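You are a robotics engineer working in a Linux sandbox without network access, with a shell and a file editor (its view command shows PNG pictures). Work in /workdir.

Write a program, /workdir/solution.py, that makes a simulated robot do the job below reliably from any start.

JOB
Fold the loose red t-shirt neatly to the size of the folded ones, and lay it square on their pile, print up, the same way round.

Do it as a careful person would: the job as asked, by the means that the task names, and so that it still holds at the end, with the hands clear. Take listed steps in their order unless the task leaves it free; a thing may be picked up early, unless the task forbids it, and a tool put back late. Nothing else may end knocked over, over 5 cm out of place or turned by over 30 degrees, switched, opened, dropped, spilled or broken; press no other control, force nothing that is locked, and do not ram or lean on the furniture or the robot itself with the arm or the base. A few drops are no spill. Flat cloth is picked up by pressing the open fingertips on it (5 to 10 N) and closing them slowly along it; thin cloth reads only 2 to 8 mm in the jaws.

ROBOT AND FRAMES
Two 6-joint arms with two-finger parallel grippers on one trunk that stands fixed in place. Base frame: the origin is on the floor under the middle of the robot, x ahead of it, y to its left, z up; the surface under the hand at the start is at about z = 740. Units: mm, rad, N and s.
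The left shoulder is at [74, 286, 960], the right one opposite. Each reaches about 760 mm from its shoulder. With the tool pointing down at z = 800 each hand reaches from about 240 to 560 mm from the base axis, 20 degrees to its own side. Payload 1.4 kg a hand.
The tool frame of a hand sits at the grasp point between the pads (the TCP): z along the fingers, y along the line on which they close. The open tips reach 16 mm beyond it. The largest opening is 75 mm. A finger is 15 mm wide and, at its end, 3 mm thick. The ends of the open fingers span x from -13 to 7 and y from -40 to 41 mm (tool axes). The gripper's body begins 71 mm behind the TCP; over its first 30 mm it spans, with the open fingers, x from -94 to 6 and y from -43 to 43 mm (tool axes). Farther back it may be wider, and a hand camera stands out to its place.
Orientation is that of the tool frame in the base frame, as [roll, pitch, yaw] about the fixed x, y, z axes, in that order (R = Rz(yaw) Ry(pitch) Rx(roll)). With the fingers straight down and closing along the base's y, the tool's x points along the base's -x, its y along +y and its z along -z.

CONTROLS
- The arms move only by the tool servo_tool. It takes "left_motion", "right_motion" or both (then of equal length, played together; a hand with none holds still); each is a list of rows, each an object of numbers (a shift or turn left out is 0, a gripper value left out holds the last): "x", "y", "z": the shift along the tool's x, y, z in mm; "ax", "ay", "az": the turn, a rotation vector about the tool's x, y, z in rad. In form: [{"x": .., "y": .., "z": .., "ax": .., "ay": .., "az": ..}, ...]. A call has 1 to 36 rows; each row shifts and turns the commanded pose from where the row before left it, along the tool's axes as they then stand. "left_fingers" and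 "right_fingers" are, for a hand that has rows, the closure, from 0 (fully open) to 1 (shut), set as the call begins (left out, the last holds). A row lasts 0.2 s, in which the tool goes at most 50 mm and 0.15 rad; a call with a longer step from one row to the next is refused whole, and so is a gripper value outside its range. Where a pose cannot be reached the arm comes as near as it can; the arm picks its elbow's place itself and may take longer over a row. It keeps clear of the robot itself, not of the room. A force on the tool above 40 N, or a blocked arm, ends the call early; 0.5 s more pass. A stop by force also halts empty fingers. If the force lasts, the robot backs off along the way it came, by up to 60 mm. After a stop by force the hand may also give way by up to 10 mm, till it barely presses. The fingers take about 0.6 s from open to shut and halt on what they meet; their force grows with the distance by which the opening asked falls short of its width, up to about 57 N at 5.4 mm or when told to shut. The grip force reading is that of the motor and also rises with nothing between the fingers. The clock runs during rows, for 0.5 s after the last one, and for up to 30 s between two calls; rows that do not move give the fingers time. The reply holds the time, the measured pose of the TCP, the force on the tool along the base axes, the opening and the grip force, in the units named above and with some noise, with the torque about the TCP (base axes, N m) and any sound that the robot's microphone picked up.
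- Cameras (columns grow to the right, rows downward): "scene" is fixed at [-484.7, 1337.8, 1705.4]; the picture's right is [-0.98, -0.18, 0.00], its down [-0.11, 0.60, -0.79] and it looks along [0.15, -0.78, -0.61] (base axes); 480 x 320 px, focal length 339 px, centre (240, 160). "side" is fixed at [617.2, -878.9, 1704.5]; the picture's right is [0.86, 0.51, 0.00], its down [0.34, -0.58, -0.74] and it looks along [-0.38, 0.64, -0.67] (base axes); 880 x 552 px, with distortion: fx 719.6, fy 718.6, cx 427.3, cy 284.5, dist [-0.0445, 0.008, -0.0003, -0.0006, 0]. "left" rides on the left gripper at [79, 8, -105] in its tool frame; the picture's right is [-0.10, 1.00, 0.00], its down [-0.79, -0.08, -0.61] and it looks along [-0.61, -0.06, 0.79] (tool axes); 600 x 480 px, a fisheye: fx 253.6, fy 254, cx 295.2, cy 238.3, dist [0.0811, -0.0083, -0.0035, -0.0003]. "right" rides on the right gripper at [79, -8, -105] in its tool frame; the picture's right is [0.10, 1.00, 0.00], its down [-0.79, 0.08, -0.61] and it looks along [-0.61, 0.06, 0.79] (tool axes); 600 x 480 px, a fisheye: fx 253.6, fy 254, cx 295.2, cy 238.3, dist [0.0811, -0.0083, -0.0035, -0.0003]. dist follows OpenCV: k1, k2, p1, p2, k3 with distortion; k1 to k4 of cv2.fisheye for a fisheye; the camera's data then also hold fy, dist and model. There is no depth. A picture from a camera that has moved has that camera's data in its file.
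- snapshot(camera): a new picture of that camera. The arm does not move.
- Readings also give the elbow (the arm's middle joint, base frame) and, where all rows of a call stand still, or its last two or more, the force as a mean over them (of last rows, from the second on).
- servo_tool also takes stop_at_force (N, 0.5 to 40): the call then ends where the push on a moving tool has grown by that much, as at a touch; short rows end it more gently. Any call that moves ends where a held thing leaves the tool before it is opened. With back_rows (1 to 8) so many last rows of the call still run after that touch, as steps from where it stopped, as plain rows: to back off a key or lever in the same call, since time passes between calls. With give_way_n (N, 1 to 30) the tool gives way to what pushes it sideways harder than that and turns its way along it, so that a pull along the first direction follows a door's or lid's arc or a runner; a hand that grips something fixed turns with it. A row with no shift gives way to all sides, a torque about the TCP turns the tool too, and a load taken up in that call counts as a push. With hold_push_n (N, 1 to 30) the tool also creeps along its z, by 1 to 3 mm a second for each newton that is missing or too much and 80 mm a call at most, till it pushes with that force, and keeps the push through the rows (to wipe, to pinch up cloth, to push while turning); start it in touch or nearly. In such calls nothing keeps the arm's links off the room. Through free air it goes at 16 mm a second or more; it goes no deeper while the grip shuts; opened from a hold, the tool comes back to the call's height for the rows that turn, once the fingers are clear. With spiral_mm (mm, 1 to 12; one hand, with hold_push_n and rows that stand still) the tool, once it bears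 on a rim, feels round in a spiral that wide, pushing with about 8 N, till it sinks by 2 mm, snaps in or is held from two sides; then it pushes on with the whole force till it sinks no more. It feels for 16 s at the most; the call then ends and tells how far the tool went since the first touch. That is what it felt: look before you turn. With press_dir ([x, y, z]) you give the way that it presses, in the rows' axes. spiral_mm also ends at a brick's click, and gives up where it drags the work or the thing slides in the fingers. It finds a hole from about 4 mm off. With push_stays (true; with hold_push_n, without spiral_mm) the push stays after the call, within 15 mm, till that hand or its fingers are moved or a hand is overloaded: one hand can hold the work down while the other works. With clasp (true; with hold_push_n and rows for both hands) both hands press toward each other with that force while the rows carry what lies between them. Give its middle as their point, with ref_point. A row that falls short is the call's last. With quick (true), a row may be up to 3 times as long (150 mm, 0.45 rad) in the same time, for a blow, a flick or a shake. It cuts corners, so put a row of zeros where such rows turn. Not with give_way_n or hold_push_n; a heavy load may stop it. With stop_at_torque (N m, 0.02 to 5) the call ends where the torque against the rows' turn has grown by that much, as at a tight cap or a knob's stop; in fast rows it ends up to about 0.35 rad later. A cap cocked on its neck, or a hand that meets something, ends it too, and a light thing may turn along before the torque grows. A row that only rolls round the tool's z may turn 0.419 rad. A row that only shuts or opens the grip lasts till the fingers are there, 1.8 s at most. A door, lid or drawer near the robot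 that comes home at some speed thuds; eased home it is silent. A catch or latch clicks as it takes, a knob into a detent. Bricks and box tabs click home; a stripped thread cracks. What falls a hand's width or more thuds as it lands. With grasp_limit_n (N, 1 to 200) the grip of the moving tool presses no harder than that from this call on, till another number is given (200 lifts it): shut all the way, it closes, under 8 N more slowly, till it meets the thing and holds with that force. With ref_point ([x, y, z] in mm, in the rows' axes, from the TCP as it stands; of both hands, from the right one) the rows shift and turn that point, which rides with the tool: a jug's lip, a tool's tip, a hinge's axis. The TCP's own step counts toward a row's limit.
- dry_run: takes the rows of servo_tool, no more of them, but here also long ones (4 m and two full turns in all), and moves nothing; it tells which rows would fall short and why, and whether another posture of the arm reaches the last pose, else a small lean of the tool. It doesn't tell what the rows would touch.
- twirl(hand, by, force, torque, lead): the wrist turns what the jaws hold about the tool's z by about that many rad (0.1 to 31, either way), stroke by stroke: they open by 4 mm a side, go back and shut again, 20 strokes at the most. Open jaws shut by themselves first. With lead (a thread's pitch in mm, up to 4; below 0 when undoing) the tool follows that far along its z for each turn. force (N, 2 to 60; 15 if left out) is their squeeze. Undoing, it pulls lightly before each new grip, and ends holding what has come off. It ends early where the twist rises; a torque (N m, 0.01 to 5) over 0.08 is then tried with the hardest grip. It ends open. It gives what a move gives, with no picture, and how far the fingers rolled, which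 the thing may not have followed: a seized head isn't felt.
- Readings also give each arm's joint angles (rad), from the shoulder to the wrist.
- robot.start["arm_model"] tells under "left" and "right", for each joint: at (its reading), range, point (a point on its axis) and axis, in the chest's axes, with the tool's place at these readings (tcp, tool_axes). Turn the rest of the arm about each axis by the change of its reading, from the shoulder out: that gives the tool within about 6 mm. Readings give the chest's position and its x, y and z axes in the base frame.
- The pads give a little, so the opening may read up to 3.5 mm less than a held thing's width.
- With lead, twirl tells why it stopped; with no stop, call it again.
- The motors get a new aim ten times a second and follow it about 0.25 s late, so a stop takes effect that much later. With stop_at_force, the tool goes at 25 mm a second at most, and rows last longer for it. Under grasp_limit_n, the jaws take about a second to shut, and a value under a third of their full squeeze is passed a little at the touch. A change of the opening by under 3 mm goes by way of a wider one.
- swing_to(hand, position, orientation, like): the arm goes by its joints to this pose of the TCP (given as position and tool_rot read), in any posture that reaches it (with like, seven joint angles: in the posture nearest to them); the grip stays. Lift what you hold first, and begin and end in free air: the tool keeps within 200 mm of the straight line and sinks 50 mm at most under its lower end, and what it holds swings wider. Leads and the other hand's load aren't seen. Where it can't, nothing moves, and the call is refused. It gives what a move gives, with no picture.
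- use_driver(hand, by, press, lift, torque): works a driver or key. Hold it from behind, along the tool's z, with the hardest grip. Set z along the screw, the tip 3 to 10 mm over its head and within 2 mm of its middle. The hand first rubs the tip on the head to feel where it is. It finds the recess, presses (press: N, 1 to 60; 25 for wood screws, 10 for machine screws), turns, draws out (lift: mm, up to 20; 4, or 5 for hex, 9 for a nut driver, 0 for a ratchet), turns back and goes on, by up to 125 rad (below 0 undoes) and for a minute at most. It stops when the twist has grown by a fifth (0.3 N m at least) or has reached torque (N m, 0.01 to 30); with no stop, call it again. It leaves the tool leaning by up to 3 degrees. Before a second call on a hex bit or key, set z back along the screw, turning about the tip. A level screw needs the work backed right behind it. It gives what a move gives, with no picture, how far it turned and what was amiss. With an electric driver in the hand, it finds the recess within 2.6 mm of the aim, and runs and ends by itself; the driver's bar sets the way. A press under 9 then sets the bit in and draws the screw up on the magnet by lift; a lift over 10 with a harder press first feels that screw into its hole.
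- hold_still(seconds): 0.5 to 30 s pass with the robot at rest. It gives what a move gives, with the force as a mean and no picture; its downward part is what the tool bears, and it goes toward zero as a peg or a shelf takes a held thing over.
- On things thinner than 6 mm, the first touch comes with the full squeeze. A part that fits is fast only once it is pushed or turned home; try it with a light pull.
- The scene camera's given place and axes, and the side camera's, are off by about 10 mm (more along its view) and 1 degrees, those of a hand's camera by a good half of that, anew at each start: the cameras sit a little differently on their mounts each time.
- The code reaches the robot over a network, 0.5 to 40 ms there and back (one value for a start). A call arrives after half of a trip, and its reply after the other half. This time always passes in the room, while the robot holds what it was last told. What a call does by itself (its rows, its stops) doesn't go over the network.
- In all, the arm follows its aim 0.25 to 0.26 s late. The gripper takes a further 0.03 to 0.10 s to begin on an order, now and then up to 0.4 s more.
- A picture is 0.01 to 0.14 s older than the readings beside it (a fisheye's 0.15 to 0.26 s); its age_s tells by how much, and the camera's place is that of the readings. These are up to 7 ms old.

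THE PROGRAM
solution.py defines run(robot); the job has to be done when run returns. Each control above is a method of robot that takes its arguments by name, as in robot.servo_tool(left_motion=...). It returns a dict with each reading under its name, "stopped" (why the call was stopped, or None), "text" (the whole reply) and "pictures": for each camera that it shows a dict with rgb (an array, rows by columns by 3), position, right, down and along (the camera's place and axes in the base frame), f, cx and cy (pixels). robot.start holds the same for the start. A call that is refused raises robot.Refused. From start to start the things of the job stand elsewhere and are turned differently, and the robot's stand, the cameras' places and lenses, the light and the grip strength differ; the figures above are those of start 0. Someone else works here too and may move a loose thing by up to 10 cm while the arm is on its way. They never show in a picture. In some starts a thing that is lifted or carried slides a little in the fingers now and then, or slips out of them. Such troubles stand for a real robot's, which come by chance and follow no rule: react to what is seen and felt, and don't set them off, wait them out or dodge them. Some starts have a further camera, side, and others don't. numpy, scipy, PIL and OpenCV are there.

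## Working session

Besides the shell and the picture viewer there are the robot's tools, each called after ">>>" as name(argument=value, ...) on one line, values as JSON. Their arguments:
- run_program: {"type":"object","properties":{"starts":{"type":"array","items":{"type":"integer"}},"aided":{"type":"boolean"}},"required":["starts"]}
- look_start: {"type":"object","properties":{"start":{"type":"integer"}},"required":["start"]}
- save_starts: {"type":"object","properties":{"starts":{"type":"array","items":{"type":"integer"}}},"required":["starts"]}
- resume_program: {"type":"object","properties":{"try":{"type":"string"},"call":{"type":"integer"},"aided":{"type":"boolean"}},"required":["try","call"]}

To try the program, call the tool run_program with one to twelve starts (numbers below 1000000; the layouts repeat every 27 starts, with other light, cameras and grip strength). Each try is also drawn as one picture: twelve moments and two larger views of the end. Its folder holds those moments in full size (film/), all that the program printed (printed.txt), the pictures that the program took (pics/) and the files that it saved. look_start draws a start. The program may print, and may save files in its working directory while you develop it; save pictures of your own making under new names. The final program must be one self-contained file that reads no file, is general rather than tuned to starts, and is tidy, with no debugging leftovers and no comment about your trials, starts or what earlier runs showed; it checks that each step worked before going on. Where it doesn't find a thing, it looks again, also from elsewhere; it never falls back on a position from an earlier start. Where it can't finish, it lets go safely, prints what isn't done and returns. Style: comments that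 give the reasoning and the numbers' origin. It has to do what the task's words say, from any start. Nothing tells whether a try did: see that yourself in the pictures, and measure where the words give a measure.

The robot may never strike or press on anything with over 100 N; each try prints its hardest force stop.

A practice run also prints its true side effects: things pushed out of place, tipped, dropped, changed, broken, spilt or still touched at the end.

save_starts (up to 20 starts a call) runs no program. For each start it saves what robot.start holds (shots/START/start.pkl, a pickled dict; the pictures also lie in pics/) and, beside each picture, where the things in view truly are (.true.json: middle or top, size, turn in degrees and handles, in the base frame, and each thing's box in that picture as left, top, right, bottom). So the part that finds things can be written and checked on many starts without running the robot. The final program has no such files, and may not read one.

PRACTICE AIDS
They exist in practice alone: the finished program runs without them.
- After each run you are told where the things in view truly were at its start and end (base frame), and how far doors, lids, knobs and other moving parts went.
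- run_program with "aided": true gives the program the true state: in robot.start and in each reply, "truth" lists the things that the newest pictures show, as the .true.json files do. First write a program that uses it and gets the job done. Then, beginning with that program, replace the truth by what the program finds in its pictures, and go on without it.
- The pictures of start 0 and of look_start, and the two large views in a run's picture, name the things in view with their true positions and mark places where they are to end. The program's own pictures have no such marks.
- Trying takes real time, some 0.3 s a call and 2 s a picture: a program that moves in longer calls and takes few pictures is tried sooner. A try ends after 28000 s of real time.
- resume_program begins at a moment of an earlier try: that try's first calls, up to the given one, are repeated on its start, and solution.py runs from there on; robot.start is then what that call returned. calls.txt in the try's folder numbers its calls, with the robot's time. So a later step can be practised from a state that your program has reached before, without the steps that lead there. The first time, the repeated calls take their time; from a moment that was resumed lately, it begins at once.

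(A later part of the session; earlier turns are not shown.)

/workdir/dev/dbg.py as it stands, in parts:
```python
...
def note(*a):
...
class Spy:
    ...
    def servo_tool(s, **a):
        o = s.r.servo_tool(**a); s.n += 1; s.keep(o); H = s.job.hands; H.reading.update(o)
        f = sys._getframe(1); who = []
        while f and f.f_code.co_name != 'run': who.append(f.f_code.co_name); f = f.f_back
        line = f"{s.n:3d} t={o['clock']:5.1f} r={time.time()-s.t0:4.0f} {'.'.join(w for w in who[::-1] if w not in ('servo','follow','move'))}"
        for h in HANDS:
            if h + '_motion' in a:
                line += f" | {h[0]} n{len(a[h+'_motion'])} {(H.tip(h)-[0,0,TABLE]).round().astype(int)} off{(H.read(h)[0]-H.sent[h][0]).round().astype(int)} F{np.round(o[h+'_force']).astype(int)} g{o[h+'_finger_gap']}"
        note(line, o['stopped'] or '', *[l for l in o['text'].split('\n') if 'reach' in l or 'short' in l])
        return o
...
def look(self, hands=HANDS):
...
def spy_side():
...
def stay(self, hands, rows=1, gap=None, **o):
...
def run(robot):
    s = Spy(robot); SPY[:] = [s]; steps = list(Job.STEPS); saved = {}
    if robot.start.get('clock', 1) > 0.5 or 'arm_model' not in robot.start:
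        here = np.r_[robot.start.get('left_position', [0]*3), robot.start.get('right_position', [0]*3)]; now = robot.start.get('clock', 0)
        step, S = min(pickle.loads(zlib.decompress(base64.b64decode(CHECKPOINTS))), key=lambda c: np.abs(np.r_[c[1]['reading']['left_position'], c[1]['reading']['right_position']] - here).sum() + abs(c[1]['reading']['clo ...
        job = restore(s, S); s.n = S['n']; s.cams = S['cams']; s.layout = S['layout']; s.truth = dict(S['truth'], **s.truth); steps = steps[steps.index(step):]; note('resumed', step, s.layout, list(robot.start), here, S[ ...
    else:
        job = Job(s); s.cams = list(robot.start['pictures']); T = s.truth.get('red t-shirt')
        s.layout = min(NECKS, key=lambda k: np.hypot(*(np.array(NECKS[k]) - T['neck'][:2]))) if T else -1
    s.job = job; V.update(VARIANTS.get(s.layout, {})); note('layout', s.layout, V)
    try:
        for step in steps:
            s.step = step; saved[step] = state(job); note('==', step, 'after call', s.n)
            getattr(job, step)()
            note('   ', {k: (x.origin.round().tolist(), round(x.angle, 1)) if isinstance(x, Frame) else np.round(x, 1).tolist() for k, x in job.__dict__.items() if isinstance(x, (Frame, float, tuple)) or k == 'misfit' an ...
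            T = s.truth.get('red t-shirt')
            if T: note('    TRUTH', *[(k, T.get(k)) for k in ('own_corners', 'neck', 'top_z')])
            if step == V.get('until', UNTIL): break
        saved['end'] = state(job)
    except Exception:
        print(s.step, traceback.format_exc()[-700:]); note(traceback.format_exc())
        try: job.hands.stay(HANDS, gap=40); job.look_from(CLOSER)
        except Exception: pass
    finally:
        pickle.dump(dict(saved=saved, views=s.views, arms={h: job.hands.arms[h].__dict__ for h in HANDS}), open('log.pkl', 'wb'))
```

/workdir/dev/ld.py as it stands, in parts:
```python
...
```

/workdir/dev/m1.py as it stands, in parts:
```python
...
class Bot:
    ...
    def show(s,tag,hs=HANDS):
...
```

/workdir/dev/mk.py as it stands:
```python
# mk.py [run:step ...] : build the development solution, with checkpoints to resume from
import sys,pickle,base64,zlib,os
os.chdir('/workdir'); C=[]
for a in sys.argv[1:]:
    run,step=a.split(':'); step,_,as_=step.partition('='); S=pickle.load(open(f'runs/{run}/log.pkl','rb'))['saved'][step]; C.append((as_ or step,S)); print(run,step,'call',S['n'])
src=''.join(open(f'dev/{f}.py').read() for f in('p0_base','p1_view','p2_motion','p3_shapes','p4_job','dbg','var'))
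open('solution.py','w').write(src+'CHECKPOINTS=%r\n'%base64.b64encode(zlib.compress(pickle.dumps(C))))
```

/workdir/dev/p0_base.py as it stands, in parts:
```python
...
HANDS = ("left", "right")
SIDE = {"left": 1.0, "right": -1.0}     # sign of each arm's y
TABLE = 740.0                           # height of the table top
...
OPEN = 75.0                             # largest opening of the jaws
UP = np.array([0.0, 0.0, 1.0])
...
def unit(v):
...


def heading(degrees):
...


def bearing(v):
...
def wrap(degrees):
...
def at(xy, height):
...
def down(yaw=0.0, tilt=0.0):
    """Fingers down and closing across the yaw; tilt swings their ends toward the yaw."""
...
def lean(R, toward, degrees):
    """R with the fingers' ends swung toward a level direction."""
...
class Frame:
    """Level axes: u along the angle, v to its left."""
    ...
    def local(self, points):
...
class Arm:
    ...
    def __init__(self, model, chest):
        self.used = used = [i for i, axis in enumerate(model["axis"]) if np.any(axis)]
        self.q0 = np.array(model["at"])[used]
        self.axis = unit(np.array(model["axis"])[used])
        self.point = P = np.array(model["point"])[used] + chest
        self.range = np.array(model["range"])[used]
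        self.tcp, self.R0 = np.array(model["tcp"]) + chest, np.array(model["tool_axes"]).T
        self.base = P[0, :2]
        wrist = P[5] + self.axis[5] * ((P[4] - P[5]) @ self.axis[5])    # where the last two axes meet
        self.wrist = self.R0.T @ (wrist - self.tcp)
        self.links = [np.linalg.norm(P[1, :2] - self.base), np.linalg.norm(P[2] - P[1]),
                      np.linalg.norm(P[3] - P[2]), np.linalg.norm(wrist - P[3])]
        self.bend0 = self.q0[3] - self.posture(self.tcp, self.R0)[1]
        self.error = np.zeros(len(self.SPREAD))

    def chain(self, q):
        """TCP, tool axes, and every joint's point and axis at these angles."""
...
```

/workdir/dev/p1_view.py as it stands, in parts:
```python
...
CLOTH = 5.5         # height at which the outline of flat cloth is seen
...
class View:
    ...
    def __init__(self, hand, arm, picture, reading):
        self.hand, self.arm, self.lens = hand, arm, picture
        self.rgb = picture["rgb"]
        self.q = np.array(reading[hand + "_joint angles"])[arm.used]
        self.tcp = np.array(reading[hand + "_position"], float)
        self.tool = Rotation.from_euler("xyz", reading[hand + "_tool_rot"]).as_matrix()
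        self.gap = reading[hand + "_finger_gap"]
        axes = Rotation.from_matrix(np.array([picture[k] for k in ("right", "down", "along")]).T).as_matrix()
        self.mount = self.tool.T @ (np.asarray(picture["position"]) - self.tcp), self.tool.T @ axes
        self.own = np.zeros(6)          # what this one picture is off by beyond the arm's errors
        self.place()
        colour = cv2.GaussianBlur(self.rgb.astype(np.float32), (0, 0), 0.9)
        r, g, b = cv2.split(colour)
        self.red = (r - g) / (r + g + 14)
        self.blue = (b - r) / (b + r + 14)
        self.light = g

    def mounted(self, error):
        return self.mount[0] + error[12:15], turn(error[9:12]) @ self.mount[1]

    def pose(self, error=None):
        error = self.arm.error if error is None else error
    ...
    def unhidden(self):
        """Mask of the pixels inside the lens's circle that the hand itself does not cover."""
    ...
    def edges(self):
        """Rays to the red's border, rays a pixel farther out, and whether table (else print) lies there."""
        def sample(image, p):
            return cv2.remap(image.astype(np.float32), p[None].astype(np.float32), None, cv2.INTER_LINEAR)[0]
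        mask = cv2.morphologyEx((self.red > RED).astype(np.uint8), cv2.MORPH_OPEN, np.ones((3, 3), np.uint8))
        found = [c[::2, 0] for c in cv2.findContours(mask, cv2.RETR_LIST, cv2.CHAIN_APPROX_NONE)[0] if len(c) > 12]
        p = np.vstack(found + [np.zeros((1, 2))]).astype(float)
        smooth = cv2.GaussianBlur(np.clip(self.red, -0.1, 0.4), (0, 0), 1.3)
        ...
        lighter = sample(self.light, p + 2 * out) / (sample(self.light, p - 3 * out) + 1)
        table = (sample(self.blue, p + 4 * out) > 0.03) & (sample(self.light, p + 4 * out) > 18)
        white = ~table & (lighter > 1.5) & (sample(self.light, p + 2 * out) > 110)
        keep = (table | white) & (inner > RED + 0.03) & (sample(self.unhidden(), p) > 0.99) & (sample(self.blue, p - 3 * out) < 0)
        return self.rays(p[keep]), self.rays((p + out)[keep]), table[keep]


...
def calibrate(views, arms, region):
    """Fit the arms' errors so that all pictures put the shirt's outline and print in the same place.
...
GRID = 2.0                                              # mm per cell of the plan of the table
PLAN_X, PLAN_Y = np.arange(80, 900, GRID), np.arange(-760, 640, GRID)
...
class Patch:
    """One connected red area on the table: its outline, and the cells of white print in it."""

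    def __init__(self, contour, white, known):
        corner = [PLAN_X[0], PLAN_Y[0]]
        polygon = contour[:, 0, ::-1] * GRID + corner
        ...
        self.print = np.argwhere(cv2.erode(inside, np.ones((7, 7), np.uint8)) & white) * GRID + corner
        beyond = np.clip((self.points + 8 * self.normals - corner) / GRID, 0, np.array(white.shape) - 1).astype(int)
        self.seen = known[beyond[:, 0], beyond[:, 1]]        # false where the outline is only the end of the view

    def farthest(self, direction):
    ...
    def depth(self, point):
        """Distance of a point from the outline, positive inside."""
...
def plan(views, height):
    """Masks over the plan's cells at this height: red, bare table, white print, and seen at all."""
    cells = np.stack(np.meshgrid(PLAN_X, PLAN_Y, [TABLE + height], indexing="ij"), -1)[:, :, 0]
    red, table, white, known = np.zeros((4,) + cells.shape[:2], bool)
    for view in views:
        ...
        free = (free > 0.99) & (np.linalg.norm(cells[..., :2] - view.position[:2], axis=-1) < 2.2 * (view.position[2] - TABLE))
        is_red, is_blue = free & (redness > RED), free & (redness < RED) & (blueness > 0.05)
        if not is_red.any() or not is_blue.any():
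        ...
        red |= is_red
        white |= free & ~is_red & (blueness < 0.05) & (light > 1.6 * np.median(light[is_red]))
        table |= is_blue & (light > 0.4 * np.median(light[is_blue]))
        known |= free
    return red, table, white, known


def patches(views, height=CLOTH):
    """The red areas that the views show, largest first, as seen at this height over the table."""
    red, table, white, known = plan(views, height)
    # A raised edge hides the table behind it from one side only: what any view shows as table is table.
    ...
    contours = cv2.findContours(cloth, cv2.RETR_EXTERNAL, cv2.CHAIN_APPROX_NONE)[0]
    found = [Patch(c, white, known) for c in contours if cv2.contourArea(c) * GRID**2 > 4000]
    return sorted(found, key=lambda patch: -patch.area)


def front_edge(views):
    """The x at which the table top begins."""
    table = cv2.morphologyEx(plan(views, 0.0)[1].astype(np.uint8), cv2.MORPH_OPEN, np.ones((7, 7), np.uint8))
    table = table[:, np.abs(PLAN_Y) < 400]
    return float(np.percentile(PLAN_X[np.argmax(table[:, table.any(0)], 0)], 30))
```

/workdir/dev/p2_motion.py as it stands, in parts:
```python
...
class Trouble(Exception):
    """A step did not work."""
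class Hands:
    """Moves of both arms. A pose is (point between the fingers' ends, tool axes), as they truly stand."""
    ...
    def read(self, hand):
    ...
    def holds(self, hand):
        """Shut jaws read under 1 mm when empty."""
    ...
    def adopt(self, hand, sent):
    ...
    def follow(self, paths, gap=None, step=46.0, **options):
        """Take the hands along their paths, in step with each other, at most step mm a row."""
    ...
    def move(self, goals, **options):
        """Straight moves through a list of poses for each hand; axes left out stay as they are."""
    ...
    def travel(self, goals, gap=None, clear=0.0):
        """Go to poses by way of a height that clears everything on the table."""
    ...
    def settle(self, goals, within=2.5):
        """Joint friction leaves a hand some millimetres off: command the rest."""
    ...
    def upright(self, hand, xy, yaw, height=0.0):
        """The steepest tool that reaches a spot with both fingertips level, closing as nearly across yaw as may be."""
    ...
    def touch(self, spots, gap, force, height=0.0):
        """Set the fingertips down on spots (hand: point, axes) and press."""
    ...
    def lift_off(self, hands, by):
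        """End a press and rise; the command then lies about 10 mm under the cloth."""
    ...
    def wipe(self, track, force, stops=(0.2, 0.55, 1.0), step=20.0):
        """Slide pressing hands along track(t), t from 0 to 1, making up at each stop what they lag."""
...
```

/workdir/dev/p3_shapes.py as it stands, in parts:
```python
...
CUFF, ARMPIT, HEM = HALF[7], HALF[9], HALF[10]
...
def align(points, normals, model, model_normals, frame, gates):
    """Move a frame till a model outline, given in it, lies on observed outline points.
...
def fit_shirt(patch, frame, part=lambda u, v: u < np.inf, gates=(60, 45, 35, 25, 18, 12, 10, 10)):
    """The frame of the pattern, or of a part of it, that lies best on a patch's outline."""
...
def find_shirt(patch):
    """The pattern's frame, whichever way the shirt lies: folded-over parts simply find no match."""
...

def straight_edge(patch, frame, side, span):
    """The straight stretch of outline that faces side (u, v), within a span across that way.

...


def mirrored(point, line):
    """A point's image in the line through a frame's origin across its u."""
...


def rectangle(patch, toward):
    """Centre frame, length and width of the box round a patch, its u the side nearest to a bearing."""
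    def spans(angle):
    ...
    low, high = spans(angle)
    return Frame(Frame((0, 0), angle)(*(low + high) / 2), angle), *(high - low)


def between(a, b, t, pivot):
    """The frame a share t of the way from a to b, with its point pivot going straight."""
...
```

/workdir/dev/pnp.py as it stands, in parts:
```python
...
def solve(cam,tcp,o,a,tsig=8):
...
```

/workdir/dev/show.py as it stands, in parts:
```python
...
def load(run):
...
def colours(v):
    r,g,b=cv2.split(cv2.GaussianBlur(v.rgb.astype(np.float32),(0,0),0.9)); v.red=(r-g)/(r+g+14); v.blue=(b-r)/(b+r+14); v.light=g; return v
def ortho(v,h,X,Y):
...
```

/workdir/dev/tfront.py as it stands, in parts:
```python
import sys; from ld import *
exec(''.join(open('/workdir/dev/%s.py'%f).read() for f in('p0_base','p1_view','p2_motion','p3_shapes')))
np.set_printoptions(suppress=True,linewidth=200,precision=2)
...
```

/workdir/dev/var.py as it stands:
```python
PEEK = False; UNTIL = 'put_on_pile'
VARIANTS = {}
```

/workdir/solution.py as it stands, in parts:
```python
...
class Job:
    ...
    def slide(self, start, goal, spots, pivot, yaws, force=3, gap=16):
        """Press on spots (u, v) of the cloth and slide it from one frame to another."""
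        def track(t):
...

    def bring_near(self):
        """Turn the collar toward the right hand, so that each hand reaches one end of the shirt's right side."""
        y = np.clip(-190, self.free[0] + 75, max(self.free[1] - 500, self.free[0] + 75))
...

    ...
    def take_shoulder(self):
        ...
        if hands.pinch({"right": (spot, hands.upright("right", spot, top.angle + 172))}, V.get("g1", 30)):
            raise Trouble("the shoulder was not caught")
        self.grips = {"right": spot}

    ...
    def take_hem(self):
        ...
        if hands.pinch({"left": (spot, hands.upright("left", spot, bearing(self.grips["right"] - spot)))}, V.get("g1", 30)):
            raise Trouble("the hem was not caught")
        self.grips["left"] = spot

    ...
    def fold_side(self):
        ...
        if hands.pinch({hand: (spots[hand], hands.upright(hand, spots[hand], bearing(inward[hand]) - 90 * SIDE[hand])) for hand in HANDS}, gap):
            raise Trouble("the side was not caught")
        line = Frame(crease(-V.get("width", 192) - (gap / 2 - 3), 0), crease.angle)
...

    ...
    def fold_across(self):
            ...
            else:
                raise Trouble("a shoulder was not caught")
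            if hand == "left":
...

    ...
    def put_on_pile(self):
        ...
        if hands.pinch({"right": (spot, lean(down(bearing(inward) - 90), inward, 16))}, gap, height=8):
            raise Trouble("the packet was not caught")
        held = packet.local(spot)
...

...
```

```bash
cd /workdir; mkdir -p dev/old; cp dev/p*.py dev/dbg.py dev/old/; python3 - <<'E'
import re
def sub(f,a,b,n=1):
    s=open(f).read(); assert s.count(a)>=1,(f,a); open(f,'w').write(s.replace(a,b) if n==0 else s.replace(a,b,n))
p0,p1,p2,p3=['dev/%s.py'%x for x in('p0_base','p1_view','p2_motion','p3_shapes')]
sub(p0,'''        self.error = np.zeros(len(self.SPREAD))
''','''        self.error = np.zeros(len(self.SPREAD))
        self.table_blue = 0.05          # how blue the table looks to this hand's camera; its pictures raise it
''')
sub(p1,'''        self.blue = (b - r) / (b + r + 14)
        self.light = g
''','''        self.light = g
        # The table is the bluest large thing in view, by 0.05 to 0.2 as the camera's colour cast has it.
        blue = (b - r) / (b + r + 14)
        arm.table_blue = max(arm.table_blue, np.percentile(np.where(self.unhidden() & (g > 30), blue, -1), 90))
        self.blue = blue - (0.65 * arm.table_blue - 0.025)      # above 0 on the table, below on grey and white
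''')
sub(p1,'(sample(self.blue, p + 4 * out) > 0.03)','(sample(self.blue, p + 4 * out) > -0.015)')
sub(p1,'(sample(self.blue, p - 3 * out) < 0)','(sample(self.blue, p - 3 * out) < -0.05)')
sub(p1,'(blueness > 0.05)','(blueness > 0)'); sub(p1,'(blueness < 0.05)','(blueness < 0.02)')
sub(p1,'def __init__(self, contour, white, known):','def __init__(self, contour, white, table):')
sub(p1,'''        beyond = np.clip((self.points + 8 * self.normals - corner) / GRID, 0, np.array(white.shape) - 1).astype(int)
        self.seen = known[beyond[:, 0], beyond[:, 1]]        # false where the outline is only the end of the view
''','''        # Where no table shows beyond the outline and its shadow, it is only the end of the view.
        beyond = np.array([(self.points + mm * self.normals - corner) / GRID for mm in (5, 9, 14)])
        beyond = np.clip(beyond, 0, np.array(table.shape) - 1).astype(int)
        self.seen = table[beyond[..., 0], beyond[..., 1]].any(0)
''')
sub(p1,'red, bare table, white print, and seen at all.','red, bare table and white print.')
sub(p1,'red, table, white, known = np.zeros((4,)','red, table, white = np.zeros((3,)')
sub(p1,'''        known |= free
    return red, table, white, known''','''    return red, table, white''')
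sub(p1,'red, table, white, known = plan(','red, table, white = plan('); sub(p1,'Patch(c, white, known)','Patch(c, white, table)')
sub(p1,'''    table = table[:, np.abs(PLAN_Y) < 400]
''','''    _, label, stats, _ = cv2.connectedComponentsWithStats(table)
    table = (label == 1 + np.argmax(stats[1:, cv2.CC_STAT_AREA]))[:, np.abs(PLAN_Y) < 400]
''')
sub(p1,'0)], 30))','0)], 40))')
s=open(p3).read(); a=s.index('def straight_edge'); b=s.index('def mirrored')
s=s[:a]+'''def drift(old, new, spot, count):
    """How far the count outline points nearest to a spot have shifted between two looks; None if they differ."""
    near = np.nonzero(new.seen)[0]
    near = near[np.argsort(np.linalg.norm(new.points[near] - spot, axis=1))[:count]]
    frame, matched = align(old.points, old.normals, new.points[near] - spot, new.normals[near], Frame(spot, 0), (40, 28, 20, 14, 10))
    return spot - frame.origin if matched > max(60, 1.5 * len(near)) else None


def line_through(points, outward):
    """A frame on the straight line through most of the points, its u across the line, near the bearing outward."""
    if len(points) < 10:
        raise Trouble("an edge of the shirt is not to be seen")
    out = Frame(points.mean(0), outward)
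    u, v = out.local(points).T
    weight = 1.0 * (u > np.percentile(u, 80) - 60)
    for _ in range(8):
        slope, offset = np.polyfit(v, u, 1, w=weight)
        weight = 1 / np.hypot(1, (u - offset - slope * v) / 2)
    return Frame(out(offset, 0), outward - np.degrees(np.arctan(slope)))


def straight_edge(patch, frame, side, span):
    """The line of the outline that faces side (u, v), within a span across that way."""
    outward, across = frame.angle + bearing(side), frame.local(patch.points) @ np.abs(side[::-1])
    facing = patch.seen & (patch.normals @ heading(outward) > 0.75)
    return line_through(patch.points[facing & (across > span[0]) & (across < span[1])], outward)


def crossing(a, b):
    """Where two lines meet."""
    return np.linalg.solve([a.u, b.u], [a.u @ a.origin, b.u @ b.origin])


'''+s[b:]
s+='''

def trailing(start, goal, size):
    """Frames of a packet drawn by its near right corner from start to goal.

    It follows like a trailer whose axle lies two thirds along its diagonal, so the axle
    has to run on a curve that begins and ends along that diagonal."""
    diagonal, axle = bearing(size), np.array(size) * V.get("axle", 1 / 6)
    a, d = start(*axle), goal(*axle)
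    # Turning early and ending on a long bend keeps the corner leading while the packet climbs the pile.
    b = a - 0.12 * np.linalg.norm(d - a) * heading(start.angle + diagonal)
    c = d + 0.48 * np.linalg.norm(d - a) * heading(goal.angle + diagonal)
    t = np.linspace(0, 1, 41)[:, None]**1.5
    points = (1 - t)**3 * a + 3 * t * (1 - t)**2 * b + 3 * t**2 * (1 - t) * c + t**3 * d
    behind = (1 - t)**2 * (a - b) + 2 * t * (1 - t) * (b - c) + t**2 * (c - d)
    return [Frame(Frame(p, bearing(q) - diagonal)(*-axle), bearing(q) - diagonal) for p, q in zip(points, behind)]
'''
open(p3,'w').write(s)
E
cat > dev/p4_job.py <<'E'


# ---------------------------------------------------------------- the job

# Places to look from, for the left hand and mirrored for the right: fingertips' x, y, z, yaw, tilt.
SURVEY = (335, 290, 1085, -42, 30)
CLOSER = (380, 220, 1040, -50, 22)
WIDER = (350, 420, 1085, -10, 25)
# High and low, near and far and turned both ways, so that each joint's error shows.
CALIBRATION = ((290, 150, 980, 0, 0), (380, 150, 880, -5, 0), (540, 150, 850, -75, 0), (300, 170, 830, -85, 0),
               (430, 170, 860, 40, 0), (400, 140, 820, -30, 0), (470, 190, 1020, -30, 20), CLOSER, SURVEY)
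FOLDED = 21.0       # thickness of a folded shirt
V = {}


class Job:
    def __init__(self, robot):
        self.hands = Hands(robot)
        self.patch, self.level = None, CLOTH    # the shirt's outline as last seen, and the height it is seen at

    # ---- looking

    def look_from(self, place):
        x, y, z, yaw, tilt = place
        self.hands.travel({hand: (np.array([x, y * SIDE[hand], z]), down(yaw * SIDE[hand], tilt)) for hand in HANDS})
        return self.hands.look()

    def patch_near(self, views, near, height):
        found = patches(views, height)
        if not found:
            raise Trouble("no shirt is to be seen")
        return max(found, key=lambda patch: patch.depth(near))

    def see(self, near):
        """Find the shirt's outline from above, looking from more places while part of it is out of view."""
        views = []
        for place in (CLOSER, SURVEY, WIDER):
            views += self.look_from(place)
            found = [patch for patch in patches(views, self.level) if patch.area > 20000]
            if found:
                self.patch = max(found, key=lambda patch: patch.depth(near))
                if self.patch.seen.mean() > 0.8:
                    return
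        raise Trouble("the shirt is not wholly to be seen")

    def survey(self):
        """Calibrate arms and cameras on the shirt, and find what stands round it."""
        hands, views = self.hands, []
        for place in (SURVEY,) + CALIBRATION:
            views += self.look_from(place)
        before, after = patches(views[:2]), patches(views[-2:])
        if not before or not after or np.linalg.norm(before[0].centre - after[0].centre) > 12:
            raise Trouble("the shirt is not to be seen lying still")
        sides = ConvexHull(before[0].points).equations
        self.misfit = calibrate(views, hands.arms, lambda p, margin: (p @ sides[:, :2].T + sides[:, 2]).max(1) < margin + 20)
        for hand in HANDS:
            hands.adopt(hand, hands.sent[hand])
        if np.median(self.misfit) > 1.5:
            raise Trouble("the pictures of the shirt do not agree")
        views = views[-4:]
        if not any(len(patch.print) > 200 for patch in patches(views)[1:]):
            views += self.look_from(WIDER)
        shirt, *others = patches(views)
        piles = [patch for patch in others if len(patch.print) > 200]
        if not piles:
            raise Trouble("the pile is not to be seen")
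        # The table is free between the pile on the right and the red tape gun on the left.
        self.free = (piles[0].points[:, 1].max(),
                     min([patch.points[:, 1].min() for patch in others if shirt.centre[1] < patch.centre[1] and patch.centre[0] < 650] + [500]))
        self.front = front_edge(views)
        self.find_pile(np.array([piles[0].centre[0], self.free[0] - 110]))
        self.patch = shirt

    def look_down(self, centre):
        """Two pictures of the right hand from either side of a spot, 0.3 m over a pile."""
        hands, views = self.hands, []
        outward = bearing(centre - hands.arms["right"].base)
        for yaw in (outward + 65, outward - 65):
            hands.travel({"right": (at(centre + 20 * heading(yaw), 255), down(yaw))}, gap=OPEN)
            views += hands.look(["right"])
        return views

    def packet_in(self, patch):
        """Frame (u toward the collar) and size of a folded shirt: its print lies toward its fold."""
        if len(patch.print) < 400:
            raise Trouble("the print is not to be seen on top")
        return rectangle(patch, bearing(patch.centre - patch.print.mean(0)))

    def find_pile(self, near):
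        for _ in range(3):
            views = self.look_down(near)
            def apart(height):      # both pictures put the print in one place only at its true height
                prints = [self.patch_near([view], near, height).print for view in views]
                return np.linalg.norm(prints[0].mean(0) - prints[1].mean(0)) if min(map(len, prints)) else np.inf
            self.top = min(FOLDED * np.arange(1, 5), key=apart)
            patch = self.patch_near(views, near, self.top - 4)
            near, aside = patch.centre, np.linalg.norm(patch.centre - near)
            if aside < 40 and patch.seen.mean() > 0.6:
                self.pile, self.size = self.packet_in(patch)
                return
        raise Trouble("the pile is not wholly to be seen")

    # ---- touching

    def approach(self, spots, gap, count):
        """Bring the hands over their spots and look again. Returns the spots, shifted with the outline near them."""
        self.hands.travel({hand: (at(xy, Hands.TRAVEL), R) for hand, (xy, R) in spots.items()}, gap)
        shifted = {}
        for view in self.hands.look(spots):
            xy, R = spots[view.hand]
            shift = drift(self.patch, self.patch_near([view], xy, self.level), xy, count)
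            note("    drift", view.hand, xy, shift)
            if shift is None or np.linalg.norm(shift) > 30:
                raise Trouble("the shirt does not lie where it was seen")
            shifted[view.hand] = xy + shift, R
        return shifted

    def pinch(self, spots, gap, force=5):
        """Pinch up the cloth. Returns where each hand took it, or None if one holds nothing."""
        spots = self.approach(spots, gap, 70)
        empty = self.hands.pinch(spots, gap, force, 0.5 * (self.level - CLOTH))
        return None if empty else {hand: xy for hand, (xy, R) in spots.items()}

    def held(self, hands):
        if not all(self.hands.holds(hand) for hand in hands):
            raise Trouble("the cloth slipped out of the fingers")

    def slide(self, start, goal, spots, pivot, yaws):
        """Press on spots (u, v) of the cloth and slide it from one frame to another."""
        def track(t):
            frame = between(start, goal, t, pivot)
            return {hand: (frame(*spot), down(yaws[hand] + wrap(goal.angle - start.angle) * t)) for hand, spot in spots.items()}
        self.approach(track(0.0), 16, 150)
        self.hands.touch(track(0.0), 16, 3, self.level - CLOTH)
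        self.hands.wipe(track, 3)
        self.hands.lift_off(spots, 25)
        self.see(goal(*pivot))

    def let_go(self):
        """Lower what the hands hold till it lies, open them and draw them up."""
        hands = self.hands
        holding = [hand for hand in HANDS if hands.holds(hand)]
        if holding:
            hands.move({hand: [(np.r_[hands.aim[hand][0][:2], min(hands.aim[hand][0][2], TABLE + 70)], None)] for hand in holding}, step=25)
        hands.stay(HANDS, gap=30)
        hands.move({hand: [(np.r_[hands.aim[hand][0][:2], max(hands.aim[hand][0][2], TABLE + 130)], None)] for hand in HANDS})

    # ---- first long fold

    def bring_near(self):
        """Turn the collar toward the right hand, so that each hand reaches one end of the shirt's right side."""
        y = np.clip(-190, self.free[0] + 75, max(self.free[1] - 500, self.free[0] + 75))
        goal = Frame(Frame((515 + max(0, self.front - 200), y), -55)(30, 100), -55)
        for _ in range(3):
            self.shirt, matched = find_shirt(self.patch)
            note("    matched", matched)
            if matched < 600 or not len(self.patch.print):
                raise Trouble("the shirt does not lie spread out with its print up")
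            turned = wrap(goal.angle - self.shirt.angle)
            if abs(turned) < 9 and np.linalg.norm(self.shirt(-30, -100) - goal(-30, -100)) < 30:
                return
            self.slide(self.shirt, goal, {"left": (-320, 115), "right": (-95, -140)}, (-210, 0),
                       {"left": -25 - turned / 2, "right": 25 - turned / 2})
        raise Trouble("the shirt does not slide into reach")

    def take_shoulder(self):
        top, _ = fit_shirt(self.patch, self.shirt, lambda u, v: (u > -100) & (v < 110), (25, 18, 12, 10))
        spot = top(-33, -self.size[1] / 2 - V.get("out", 14))
        self.grips = self.pinch({"right": (spot, self.hands.upright("right", spot, top.angle + 172))}, 30)
        if not self.grips:
            raise Trouble("the shoulder was not caught")

    def open_hem(self):
        """Wipe the folded-over corner of the hem open while the right hand holds the shirt by its shoulder."""
        hands, shoulder, R = self.hands, self.grips["right"], self.hands.aim["right"][1]
        self.shirt, _ = fit_shirt(self.patch, self.shirt, lambda u, v: u < -90, (25, 18, 12, 10))
        for wipes in range(4):
            low, patch = self.shirt, self.patch
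            corner = low(HEM[0], -HEM[1])
            note("    corner", patch.depth(corner))
            if patch.depth(corner) > -45:
                return
            u, v = low.local(patch.points).T
            inside = patch.seen & (u < -200) & (u > HEM[0] + 15) & (np.abs(v) < HEM[1] - 25)
            if wipes == 3 or inside.sum() < 10:
                raise Trouble("the hem does not open")
            crease = line_through(patch.points[inside], bearing(patch.normals[inside].mean(0)))
            tip = mirrored(corner, crease)
            start, end = tip + 14 * low.v, corner + 0.23 * np.linalg.norm(corner - tip) * low.v
            way = unit(end - start)
            start, end = start - 24 * way, end + 28 * way
            hands.move({"right": [(at(shoulder, 28), lean(R, way, 35))]})
            def track(t):
                return {"left": (start + (end - start) * t, down(bearing(-way), -3 - 17 * min(1, 2 * t)))}
            hands.touch(track(0.0), 30, 2)
            hands.wipe(track, 2, stops=(0.5, 1.0))
            hands.lift_off(["left"], 30)
            low = Frame(Frame(shoulder, low.angle)(33, 105), low.angle)
            hands.move({"left": [(at(low(-330, -40), 230), down(low.angle, 0))], "right": [(at(shoulder, 12), R)]})
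            self.patch = self.patch_near(hands.look(["left"]), low(-300, -50), CLOTH)
            self.shirt, _ = fit_shirt(self.patch, low, lambda u, v: u < -230)

    def take_hem(self):
        hands = self.hands
        hem = straight_edge(self.patch, self.shirt, np.array([-1.0, 0]), (-150, -50))
        side = straight_edge(self.patch, self.shirt, np.array([0, -1.0]), (-390, -250))
        spot = crossing(hem, side) - 22 * hem.u - (V.get("hem", 140) - self.size[1] / 2) * side.u
        for _ in range(3):
            grip = self.pinch({"left": (spot, hands.upright("left", spot, bearing(self.grips["right"] - spot)))}, 30)
            if grip:
                return self.grips.update(grip)
            hands.stay(["left"], gap=30)
        raise Trouble("the hem was not caught")

    def turn_over(self):
        hands, grips = self.hands, self.grips
        ridge = Frame((grips["left"] + grips["right"]) / 2, bearing(grips["right"] - grips["left"]))
        half = np.linalg.norm(grips["right"] - grips["left"]) / 2 + 4
        y = np.clip(0, self.free[0] + 260, max(self.free[1] - 260, self.free[0] + 260))
        near = max(225, self.front + 15)
        yaws = {hand: bearing(-hands.aim[hand][1][:2, 0]) for hand in HANDS}
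        def poses(*way):
            return {hand: [(at(Frame(middle, angle)(-SIDE[hand] * half, 0), height), down(yaws[hand] + angle - ridge.angle))
                           for middle, angle, height in way] for hand in HANDS}
        hands.move(poses((ridge.origin, ridge.angle, 60)), step=30)
        self.held(HANDS)
        hands.move(poses((ridge.origin - [30, 0], ridge.angle - 10, 170), ((near + 75, y), -78, 300), ((near, y), -90, 372)), step=35)
        self.held(HANDS)
        far = near + 385
        goals = poses(((near + 30, y), -90, 342), ((near + 235, y), -90, 130), ((far - 35, y), -90, 22), ((far, y), -90, 14))
        hands.move(goals, step=30)
        hands.settle({hand: goals[hand][-1][0] - UP * 6 for hand in HANDS}, within=4)
        hands.stay(HANDS, gap=26)
        self.shirt = Frame((far - 90, y - half - 28), -90)
        self.see(self.shirt(-210, 0))

    def first_fold(self):
        self.bring_near()
        self.take_shoulder()
        self.open_hem()
        self.take_hem()
        self.turn_over()

    # ---- second long fold

    def arc(self, hand, start, end, height, last):
        tip, R = self.hands.aim[hand]
        t = np.linspace(0, 1, 11)[1:]
        along, up = 0.5 * t + 0.25 * (1 - np.cos(np.pi * t)), np.abs(np.sin(np.pi * t))**0.8
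        return [(at(start + (end - start) * a, 12 + (last - 12) * s + height * b), R) for s, a, b in zip(t, along, up)]

    def second_fold(self):
        hands, patch = self.hands, self.patch
        shirt, matched = fit_shirt(patch, self.shirt, lambda u, v: v < 80)
        self.shirt = shirt
        crease = straight_edge(patch, shirt, np.array([0, 1.0]), (-380, -50))
        collar, _ = fit_shirt(patch, shirt, lambda u, v: (u > -40) & (v < 75), (20, 12, 10))
        note("    matched", matched, "neck", -crease.local(collar.origin)[0], "skew", wrap(crease.angle - 90 - shirt.angle))
        width = np.clip(-2 * crease.local(collar.origin)[0], self.size[1] - 6, self.size[1] + 8)
        gap, bite = 32, 20
        top, _ = fit_shirt(patch, shirt, lambda u, v: (u > -190) & (v < -150), (30, 20, 12, 10))
        low, _ = fit_shirt(patch, shirt, lambda u, v: (u < -260) & (v < 0), (30, 20, 12, 10))
        inward = {"right": unit(top.v - 0.27 * top.u), "left": low.v}
        edges = {"right": top(CUFF[0], -CUFF[1]) + 6 * inward["right"], "left": low(HEM[0] + 17, -HEM[1])}
        spots = {hand: edges[hand] + (bite - gap / 2) * inward[hand] for hand in HANDS}
        spots = self.pinch({hand: (spots[hand], hands.upright(hand, spots[hand], bearing(inward[hand]) - 90 * SIDE[hand])) for hand in HANDS}, gap)
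        if not spots:
            raise Trouble("the side was not caught")
        paths = {}
        for hand in HANDS:
            line = Frame(crease(-width, 0), crease.angle)
            end = mirrored(spots[hand], line) - V.get("roll", {"left": 26, "right": 34})[hand] * line.u
            paths[hand] = self.arc(hand, spots[hand], end, 0.33 * np.linalg.norm(end - spots[hand]), 20)
        hands.follow(paths, step=28)
        hands.settle({hand: paths[hand][-1][0] for hand in HANDS}, within=4)
        self.held(HANDS)
        hands.stay(HANDS, gap=26)
        hands.move({hand: [(hands.aim[hand][0] + np.r_[V.get("stroke", 22) * crease.u, 2], None)] for hand in HANDS}, step=12)
        self.level = 12.0
        self.see(shirt(-210, 0))
        self.strip, size = rectangle(self.patch, shirt.angle)
        note("    strip", size)

    # ---- cross fold

    def turn_strip(self):
        for _ in range(3):
            self.strip, (length, width) = rectangle(self.patch, self.strip.angle)
            goal = Frame((max(235, self.front + 20) + length / 2, max(0, self.free[0] + 260)), 180)
            if abs(wrap(self.strip.angle - 180)) < 9 and np.linalg.norm(self.strip.origin - goal.origin) < 30:
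                return
            turned = wrap(goal.angle - self.strip.angle)
            self.slide(self.strip, goal, V.get("spots", {"left": (-110, -55), "right": (110, 55)}), (0, 0), {"left": -80 - turned, "right": -25 - turned})
            self.strip = goal
        raise Trouble("the shirt does not slide into reach")

    def cross_fold(self):
        self.turn_strip()
        hands, strip = self.hands, self.strip
        spots, points = {}, strip.local(self.patch.points)
        note("    strip", rectangle(self.patch, 180)[1])
        for hand in HANDS:
            side = points[points[:, 0] > points[:, 0].max() - 80, 1] * -SIDE[hand]
            v = -SIDE[hand] * (np.percentile(side, 90) - V.get("inset", 17))
            edge = points[np.abs(points[:, 1] - v) < 4, 0].max()
            for bite in V.get("bites", (38, 43, 48)):
                gap = bite + 7
                grip = self.pinch({hand: (strip(edge - bite + gap / 2, v), lean(down(strip.angle + 90 * SIDE[hand]), -strip.u, 6))}, gap, 7)
                if grip:
                    break
                hands.stay([hand], gap=30)
            else:
                raise Trouble("a shoulder was not caught")
            spots[hand] = strip(edge - bite + gap / 2, v)
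            if hand == "left":
                hands.move({hand: [(at(spots[hand], 16), down(strip.angle + 90, 42))]})
        def poses(*way):
            return {hand: [(at(spots[hand] - strip.u * d - SIDE[hand] * V.get("spread", 2) * strip.v, z), lean(down(strip.angle + 90 * SIDE[hand], 24), -strip.u, a))
                           for d, z, a in way] for hand in HANDS}
        far = 2 * self.size[0] - V.get("less", 69)
        hands.move(poses((5, 45, 5)), step=30)
        self.held(HANDS)
        hands.move(poses((90, 105, -10), (0.58 * far, 110, -20), (far - 45, 75, -15), (far, 30, -15)), step=30)
        self.held(HANDS)
        hands.stay(HANDS, gap=26)
        hands.move(poses((far + V.get("stroke", 22), 32, -15)), step=12)
        self.level = 20.0
        self.see(strip(-110, 0))
        spy_side()
        self.packet, size = self.packet_in(self.patch)
        note("    packet", size)

    # ---- onto the pile

    def put_on_pile(self):
        hands = self.hands
        self.find_pile(self.pile.origin)
        packet, size = self.packet_in(self.patch)
        inward = unit(packet.u + packet.v)
        gap, bite = 46, 34
        spot = self.patch.farthest(-inward) + (bite - gap / 2) * inward
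        grip = self.pinch({"right": (spot, lean(down(bearing(inward) - 90), inward, 16))}, gap)
        if not grip:
            raise Trouble("the packet was not caught")
        held = packet.local(spot + V.get("held", 16) * inward)
        frames = trailing(packet, self.pile, size)
        track = np.array([frame(*held) for frame in frames])
        to_go = np.r_[np.cumsum(np.linalg.norm(np.diff(track[::-1], axis=0), axis=1))[::-1], 0]
        heights = self.top + np.interp(to_go, (0, 25, 130, 260), (18, 63, 63, 24))
        path = [(at(xy, z), lean(down(frame.angle - 45), frame.u + frame.v, 35)) for xy, z, frame in zip(track, heights, frames)]
        hands.move({"right": path[:1]}, step=20)
        for part in np.split(np.arange(1, len(path)), np.searchsorted(-to_go, (-380, -200))):
            hands.follow({"right": [path[i] for i in part]}, step=18)
            self.held(["right"])
            note("    model", frames[part[-1]].origin, frames[part[-1]].angle)
            hands.look(); spy_side()
        hands.settle({"right": path[-1][0]}, within=3)
        hands.look(["right"])
        hands.stay(["right"], gap=36)
        hands.move({"right": [(hands.aim["right"][0] + np.r_[-25 * unit(self.pile.u + self.pile.v), 30], None)]})
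        self.patch = self.patch_near(self.look_down(self.pile.origin), self.pile.origin, self.top + 12)
        spy_side()
        self.packet, size = self.packet_in(self.patch)
        note("    result", self.pile.local(self.packet.origin), wrap(self.packet.angle - self.pile.angle), size, self.size)

    def attempt(self, step):
        """Do a step; where it does not work, let go, look again and begin it anew."""
        for tries_left in (2, 1, 0):
            try:
                return step()
            except Trouble as trouble:
                note("    TROUBLE", trouble); print(step.__name__, trouble)
                if not tries_left:
                    raise
            self.let_go()
            if self.patch:
                self.see(self.patch.centre)

    STEPS = ("survey", "first_fold", "second_fold", "cross_fold", "put_on_pile")
E
python3 - <<'E'
def sub(f,a,b):
    s=open(f).read(); assert a in s,(f,a); open(f,'w').write(s.replace(a,b))
sub('/workdir/dev/p3_shapes.py','''    """Centre frame, length and width of''','''    """Centre frame and size (length, width) of''')
sub('/workdir/dev/p3_shapes.py','angle), *(high - low)','angle), high - low')
sub('/workdir/dev/dbg.py','getattr(job, step)()','job.attempt(getattr(job, step))')
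sub('/workdir/dev/dbg.py',"isinstance(x, (Frame, float, tuple))","isinstance(x, (Frame, float, tuple, np.ndarray))")
sub('/workdir/dev/dbg.py',"('own_corners', 'neck', 'top_z')","('own_corners', 'neck', 'top_z', 'corners')")
sub('/workdir/dev/dbg.py',"if w not in ('servo','follow','move')","if w not in ('servo','follow','move','attempt','first_fold')")
sub('/workdir/dev/show.py',"v.blue=(b-r)/(b+r+14);","v.blue=(b-r)/(b+r+14)-(0.65*getattr(v.arm,'table_blue',.12)-0.025);")
E
cd dev; python3 tfront.py ../runs/010_start* | cut -c1-150
```

```text
../runs/010_start0 misfit [1.01 0.81 0.78 0.71 0.73 0.69 0.64 1.04 0.78 0.69 0.77 0.77 0.61 0.63 0.73 0.63 0.85 0.74 0.78 0.71]
156.0
../runs/010_start10 misfit [0.77 0.66 0.63 0.77 0.56 0.73 0.6  0.67 0.55 1.67 0.65 0.62 0.59 0.57 0.57 0.6  0.5  0.87 0.65 0.75]
196.0
../runs/010_start12 misfit [0.69 0.51 0.7  0.59 0.6  0.56 1.57 0.74 0.49 0.57 0.89 0.7  0.61 0.53 0.67 0.74 0.58 0.77 0.65 0.61]
152.0
../runs/010_start14 misfit [0.89 0.62 0.76 0.67 0.79 0.6  1.18 1.09 0.86 0.69 0.88 0.75 0.61 0.62 0.79 0.58 0.89 0.56 0.72 0.66]
156.0
../runs/010_start23 misfit [0.58 0.49 0.52 0.62 0.44 0.46 1.4  1.04 0.49 0.55 0.62 0.54 0.62 0.56 0.62 0.52 0.67 0.43 0.5  0.62]
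248.0
../runs/010_start4 misfit [0.53 0.45 0.56 0.66 0.47 0.42 0.95 0.75 0.42 0.47 0.66 0.59 0.47 0.54 0.59 0.63 0.61 0.6  0.59 0.63]
198.0
```

```bash
cd /workdir; sed -i 's/V.get("roll", {"left": 26, "right": 34})/V.get("roll", {"left": 30, "right": 46})/' dev/p4_job.py; cat > dev/var.py <<'E'
PEEK = True; UNTIL = 'put_on_pile'
VARIANTS = {}
E
python3 dev/mk.py; python3 -m pyflakes solution.py 2>&1 | head; cd dev; timeout 300 python3 fake2.py 10 2>&1 | cut -c1-170 | grep -v "| [lr] n" | tail -30
```

```text
python3.13: No module named pyflakes
    job.attempt(getattr(job, step))
    ~~~~~~~~~~~^^^^^^^^^^^^^^^^^^^^
  File "/workdir/solution.py", line 1086, in attempt
    return step()
  File "/workdir/solution.py", line 787, in survey
    self.find_pile(np.array([piles[0].centre[0], self.free[0] - 110]))
    ~~~~~~~~~~~~~~^^^^^^^^^^^^^^^^^^^^^^^^^^^^^^^^^^^^^^^^^^^^^^^^^^^^
  File "/workdir/solution.py", line 817, in find_pile
    raise Trouble("the pile is not wholly to be seen")
sol.Trouble: the pile is not wholly to be seen

layout 10 {}
== survey after call 0
    TROUBLE the pile is not wholly to be seen
    TROUBLE the pile is not wholly to be seen
    TROUBLE the pile is not wholly to be seen
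Traceback (most recent call last):
  File "/workdir/solution.py", line 1171, in run
    job.attempt(getattr(job, step))
    ~~~~~~~~~~~^^^^^^^^^^^^^^^^^^^^
  File "/workdir/solution.py", line 1086, in attempt
    return step()
  File "/workdir/solution.py", line 787, in survey
    self.find_pile(np.array([piles[0].centre[0], self.free[0] - 110]))
    ~~~~~~~~~~~~~~^^^^^^^^^^^^^^^^^^^^^^^^^^^^^^^^^^^^^^^^^^^^^^^^^^^^
  File "/workdir/solution.py", line 817, in find_pile
    raise Trouble("the pile is not wholly to be seen")
sol.Trouble: the pile is not wholly to be seen
```

```bash
cd /workdir/dev; cat > /tmp/t.py <<'E'
import sys; sys.path.insert(0,'/workdir/dev')
from show import *
exec(open('/workdir/dev/p4_job.py').read())
J=Job.__new__(Job)
for run,ks in(('019_start7',(0,1)),('021_start7',(4,5))):
    L,looks=load(run); views=[colours(looks[k][3][0]) for k in ks]; near=np.array([399,-470.])
    for h in(21,42,52,63,84):
        t=time.time(); p=[J.patch_near([v],near,h).print for v in views]; print(h,[len(x) for x in p],np.linalg.norm(p[0].mean(0)-p[1].mean(0)).round(1),round(time.time()-t,2))
    p=J.patch_near(views,near,38 if ks[0]==0 else 54); f,s=J.packet_in(p); print(p.seen.mean(),f.origin,f.angle,s,f.local(p.print).mean(0))
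E
python3 /tmp/t.py
```

```text
21 [1886, 1909] 7.4 0.06
42 [1677, 1689] 1.8 0.05
52 [1575, 1585] 4.0 0.05
63 [1480, 1477] 7.9 0.05
84 [1296, 1294] 14.7 0.05
1.0 [ 394.45292272 -472.95102481] -4.205665842132241 [214.12810833 180.71777432] [-47.5334853    3.78156949]
21 [1972, 2008] 17.6 0.05
42 [1741, 1771] 9.5 0.04
52 [1642, 1329] 8.1 0.04
63 [1538, 1557] 1.4 0.05
84 [1326, 1071] 19.2 0.05
0.9562043795620438 [ 395.06496878 -491.41760205] -5.385552844911125 [229.68715541 213.25016914] [-34.51213262 -28.5037648 ]
```

>>> run_program(starts=[37,48,50], aided=true)

```text
start 37: the program ran to its end; ended at 233 s after 211 calls; force stops 0; side effects: none; picture: runs/022_start37/film.png
truly, at the start (base frame, mm): red t-shirt middle [509.0, -50.0, 744.0], its own corners (two of the hem, then the upper outer ends) [[292.0, 113.0, 756.0], [492.0, -150.0, 750.0], [639.0, -285.0, 743.0], [571.0, 0.0, 749.0]], the middle of its top edge [701.0, -25.0, 742.0], 82% lying open; folded red t-shirt middle [394.0, -468.0, 771.0], turned -80.0 degrees; folded red t-shirt middle [405.0, -456.0, 750.0], turned -82.0 degrees; red tape gun middle [406.0, 385.0, 769.0], turned 0.0 degrees
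truly, at the end (base frame, mm): red t-shirt middle [387.0, -459.0, 795.0], its own corners (two of the hem, then the upper outer ends) [[459.0, -418.0, 788.0], [501.0, -477.0, 785.0], [398.0, -416.0, 800.0], [410.0, -481.0, 786.0]], the middle of its top edge [500.0, -439.0, 786.0], 29% lying open; folded red t-shirt middle [393.0, -468.0, 771.0], turned -80.0 degrees; folded red t-shirt middle [405.0, -456.0, 750.0], turned -82.0 degrees; red tape gun middle [406.0, 385.0, 769.0], turned 0.0 degrees
truly, parts that move: brown carton right bottom flap turns from 90 (shut) to 0 (open) degrees: -0 at the start, -0 to -0 on the way, -0 at the end; brown carton right wall turns from 90 (shut) to 0 (open) degrees: 2 at the start, 2 to 2 on the way, 2 at the end; brown carton back bottom flap turns from 90 (shut) to 0 (open) degrees: 0 at the start, 0 to 0 on the way, 0 at the end; brown carton back wall turns from 90 (shut) to 0 (open) degrees: 178 at the start, 178 to 178 on the way, 178 at the end; brown carton right top flap turns from 90 (shut) to 0 (open) degrees: -0 at the start, -0 to -0 on the way, -0 at the end; brown carton back top flap turns from 90 (shut) to 0 (open) degrees: 0 at the start, 0 to 0 on the way, 0 at the end
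first_fold the shirt does not lie spread out with its print up

start 48: the program ran to its end; ended at 66 s after 77 calls; force stops 0; side effects: none; picture: runs/022_start48/film.png
truly, at the start (base frame, mm): red t-shirt middle [408.0, 71.0, 744.0], its own corners (two of the hem, then the upper outer ends) [[224.0, 270.0, 755.0], [374.0, -25.0, 749.0], [494.0, -183.0, 743.0], [478.0, 109.0, 749.0]], the middle of its top edge [601.0, 62.0, 742.0], 82% lying open; folded red t-shirt middle [362.0, -294.0, 771.0], turned -78.0 degrees; folded red t-shirt middle [373.0, -282.0, 750.0], turned -81.0 degrees; red tape gun middle [405.0, 535.0, 769.0], turned 0.0 degrees
truly, at the end (base frame, mm): red t-shirt middle [479.0, 78.0, 745.0], its own corners (two of the hem, then the upper outer ends) [[526.0, 337.0, 755.0], [398.0, 33.0, 751.0], [359.0, -161.0, 741.0], [534.0, 58.0, 748.0]], the middle of its top edge [600.0, -55.0, 742.0], 73% lying open; folded red t-shirt middle [362.0, -294.0, 771.0], turned -78.0 degrees; folded red t-shirt middle [373.0, -282.0, 750.0], turned -81.0 degrees; red tape gun middle [405.0, 535.0, 769.0], turned 0.0 degrees
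first_fold the shirt does not lie spread out with its print up
first_fold the shirt does not lie spread out with its print up
first_fold the shirt does not lie spread out with its print up
first_fold Traceback (most recent call last):
  File "solution.py", line 1171, in run
    job.attempt(getattr(job, step))
    ~~~~~~~~~~~^^^^^^^^^^^^^^^^^^^^
  File "solution.py", line 1086, in attempt
    return step()
  File "solution.py", line 954, in first_fold
    self.bring_near()
    ~~~~~~~~~~~~~~~^^
  File "solution.py", line 874, in bring_near
    raise Trouble("the shirt does not lie spread out with its print up")
<run_path>.Trouble: the shirt does not lie spread out with its print up

start 50: the program ran to its end; ended at 72 s after 80 calls; force stops 0; side effects: none; picture: runs/022_start50/film.png
truly, at the start (base frame, mm): red t-shirt middle [576.0, -101.0, 744.0], its own corners (two of the hem, then the upper outer ends) [[400.0, 106.0, 756.0], [539.0, -194.0, 749.0], [653.0, -357.0, 743.0], [648.0, -65.0, 749.0]], the middle of its top edge [769.0, -117.0, 742.0], 81% lying open; folded red t-shirt middle [412.0, -532.0, 771.0], turned -85.0 degrees; folded red t-shirt middle [424.0, -524.0, 750.0], turned -88.0 degrees; red tape gun middle [456.0, 335.0, 769.0], turned 0.0 degrees
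truly, at the end (base frame, mm): red t-shirt middle [534.0, -48.0, 744.0], its own corners (two of the hem, then the upper outer ends) [[572.0, 220.0, 755.0], [442.0, -83.0, 751.0], [392.0, -275.0, 742.0], [604.0, -78.0, 748.0]], the middle of its top edge [647.0, -203.0, 742.0], 80% lying open; red tape gun middle [456.0, 335.0, 769.0], turned 0.0 degrees; folded red t-shirt middle [412.0, -532.0, 771.0], turned -85.0 degrees; brown carton right wall middle [437.0, 515.0, 744.0], turned to 2.0 degrees (shut 90.0, open 0.0); folded red t-shirt middle [424.0, -524.0, 750.0], turned -88.0 degrees; brown carton back bottom flap middle [356.0, 550.0, 751.0], turned to 0.0 degrees (shut 90.0, open 0.0); brown carton right top flap middle [514.0, 515.0, 744.0], turned to -0.0 degrees (shut 90.0, open 0.0); brown carton back wall middle [437.0, 550.0, 751.0], turned to 178.0 degrees (shut 90.0, open 0.0)
truly, parts that move: brown carton right bottom flap turns from 90 (shut) to 0 (open) degrees: -0 at the start, -0 to -0 on the way, -0 at the end; brown carton right wall turns from 90 (shut) to 0 (open) degrees: 2 at the start, 2 to 2 on the way, 2 at the end; brown carton back bottom flap turns from 90 (shut) to 0 (open) degrees: 0 at the start, 0 to 0 on the way, 0 at the end; brown carton back wall turns from 90 (shut) to 0 (open) degrees: 178 at the start, 178 to 178 on the way, 178 at the end; brown carton right top flap turns from 90 (shut) to 0 (open) degrees: -0 at the start, -0 to -0 on the way, -0 at the end; brown carton back top flap turns from 90 (shut) to 0 (open) degrees: 0 at the start, 0 to 0 on the way, 0 at the end; brown carton front bottom flap turns from 90 (shut) to 0 (open) degrees: 0 at the start, 0 to 0 on the way, 0 at the end
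first_fold the shirt does not lie spread out with its print up
first_fold the shirt does not lie spread out with its print up
first_fold the shirt does not lie spread out with its print up
first_fold Traceback (most recent call last):
  File "solution.py", line 1171, in run
    job.attempt(getattr(job, step))
    ~~~~~~~~~~~^^^^^^^^^^^^^^^^^^^^
  File "solution.py", line 1086, in attempt
    return step()
  File "solution.py", line 954, in first_fold
    self.bring_near()
    ~~~~~~~~~~~~~~~^^
  File "solution.py", line 874, in bring_near
    raise Trouble("the shirt does not lie spread out with its print up")
<run_path>.Trouble: the shirt does not lie spread out with its print up
```

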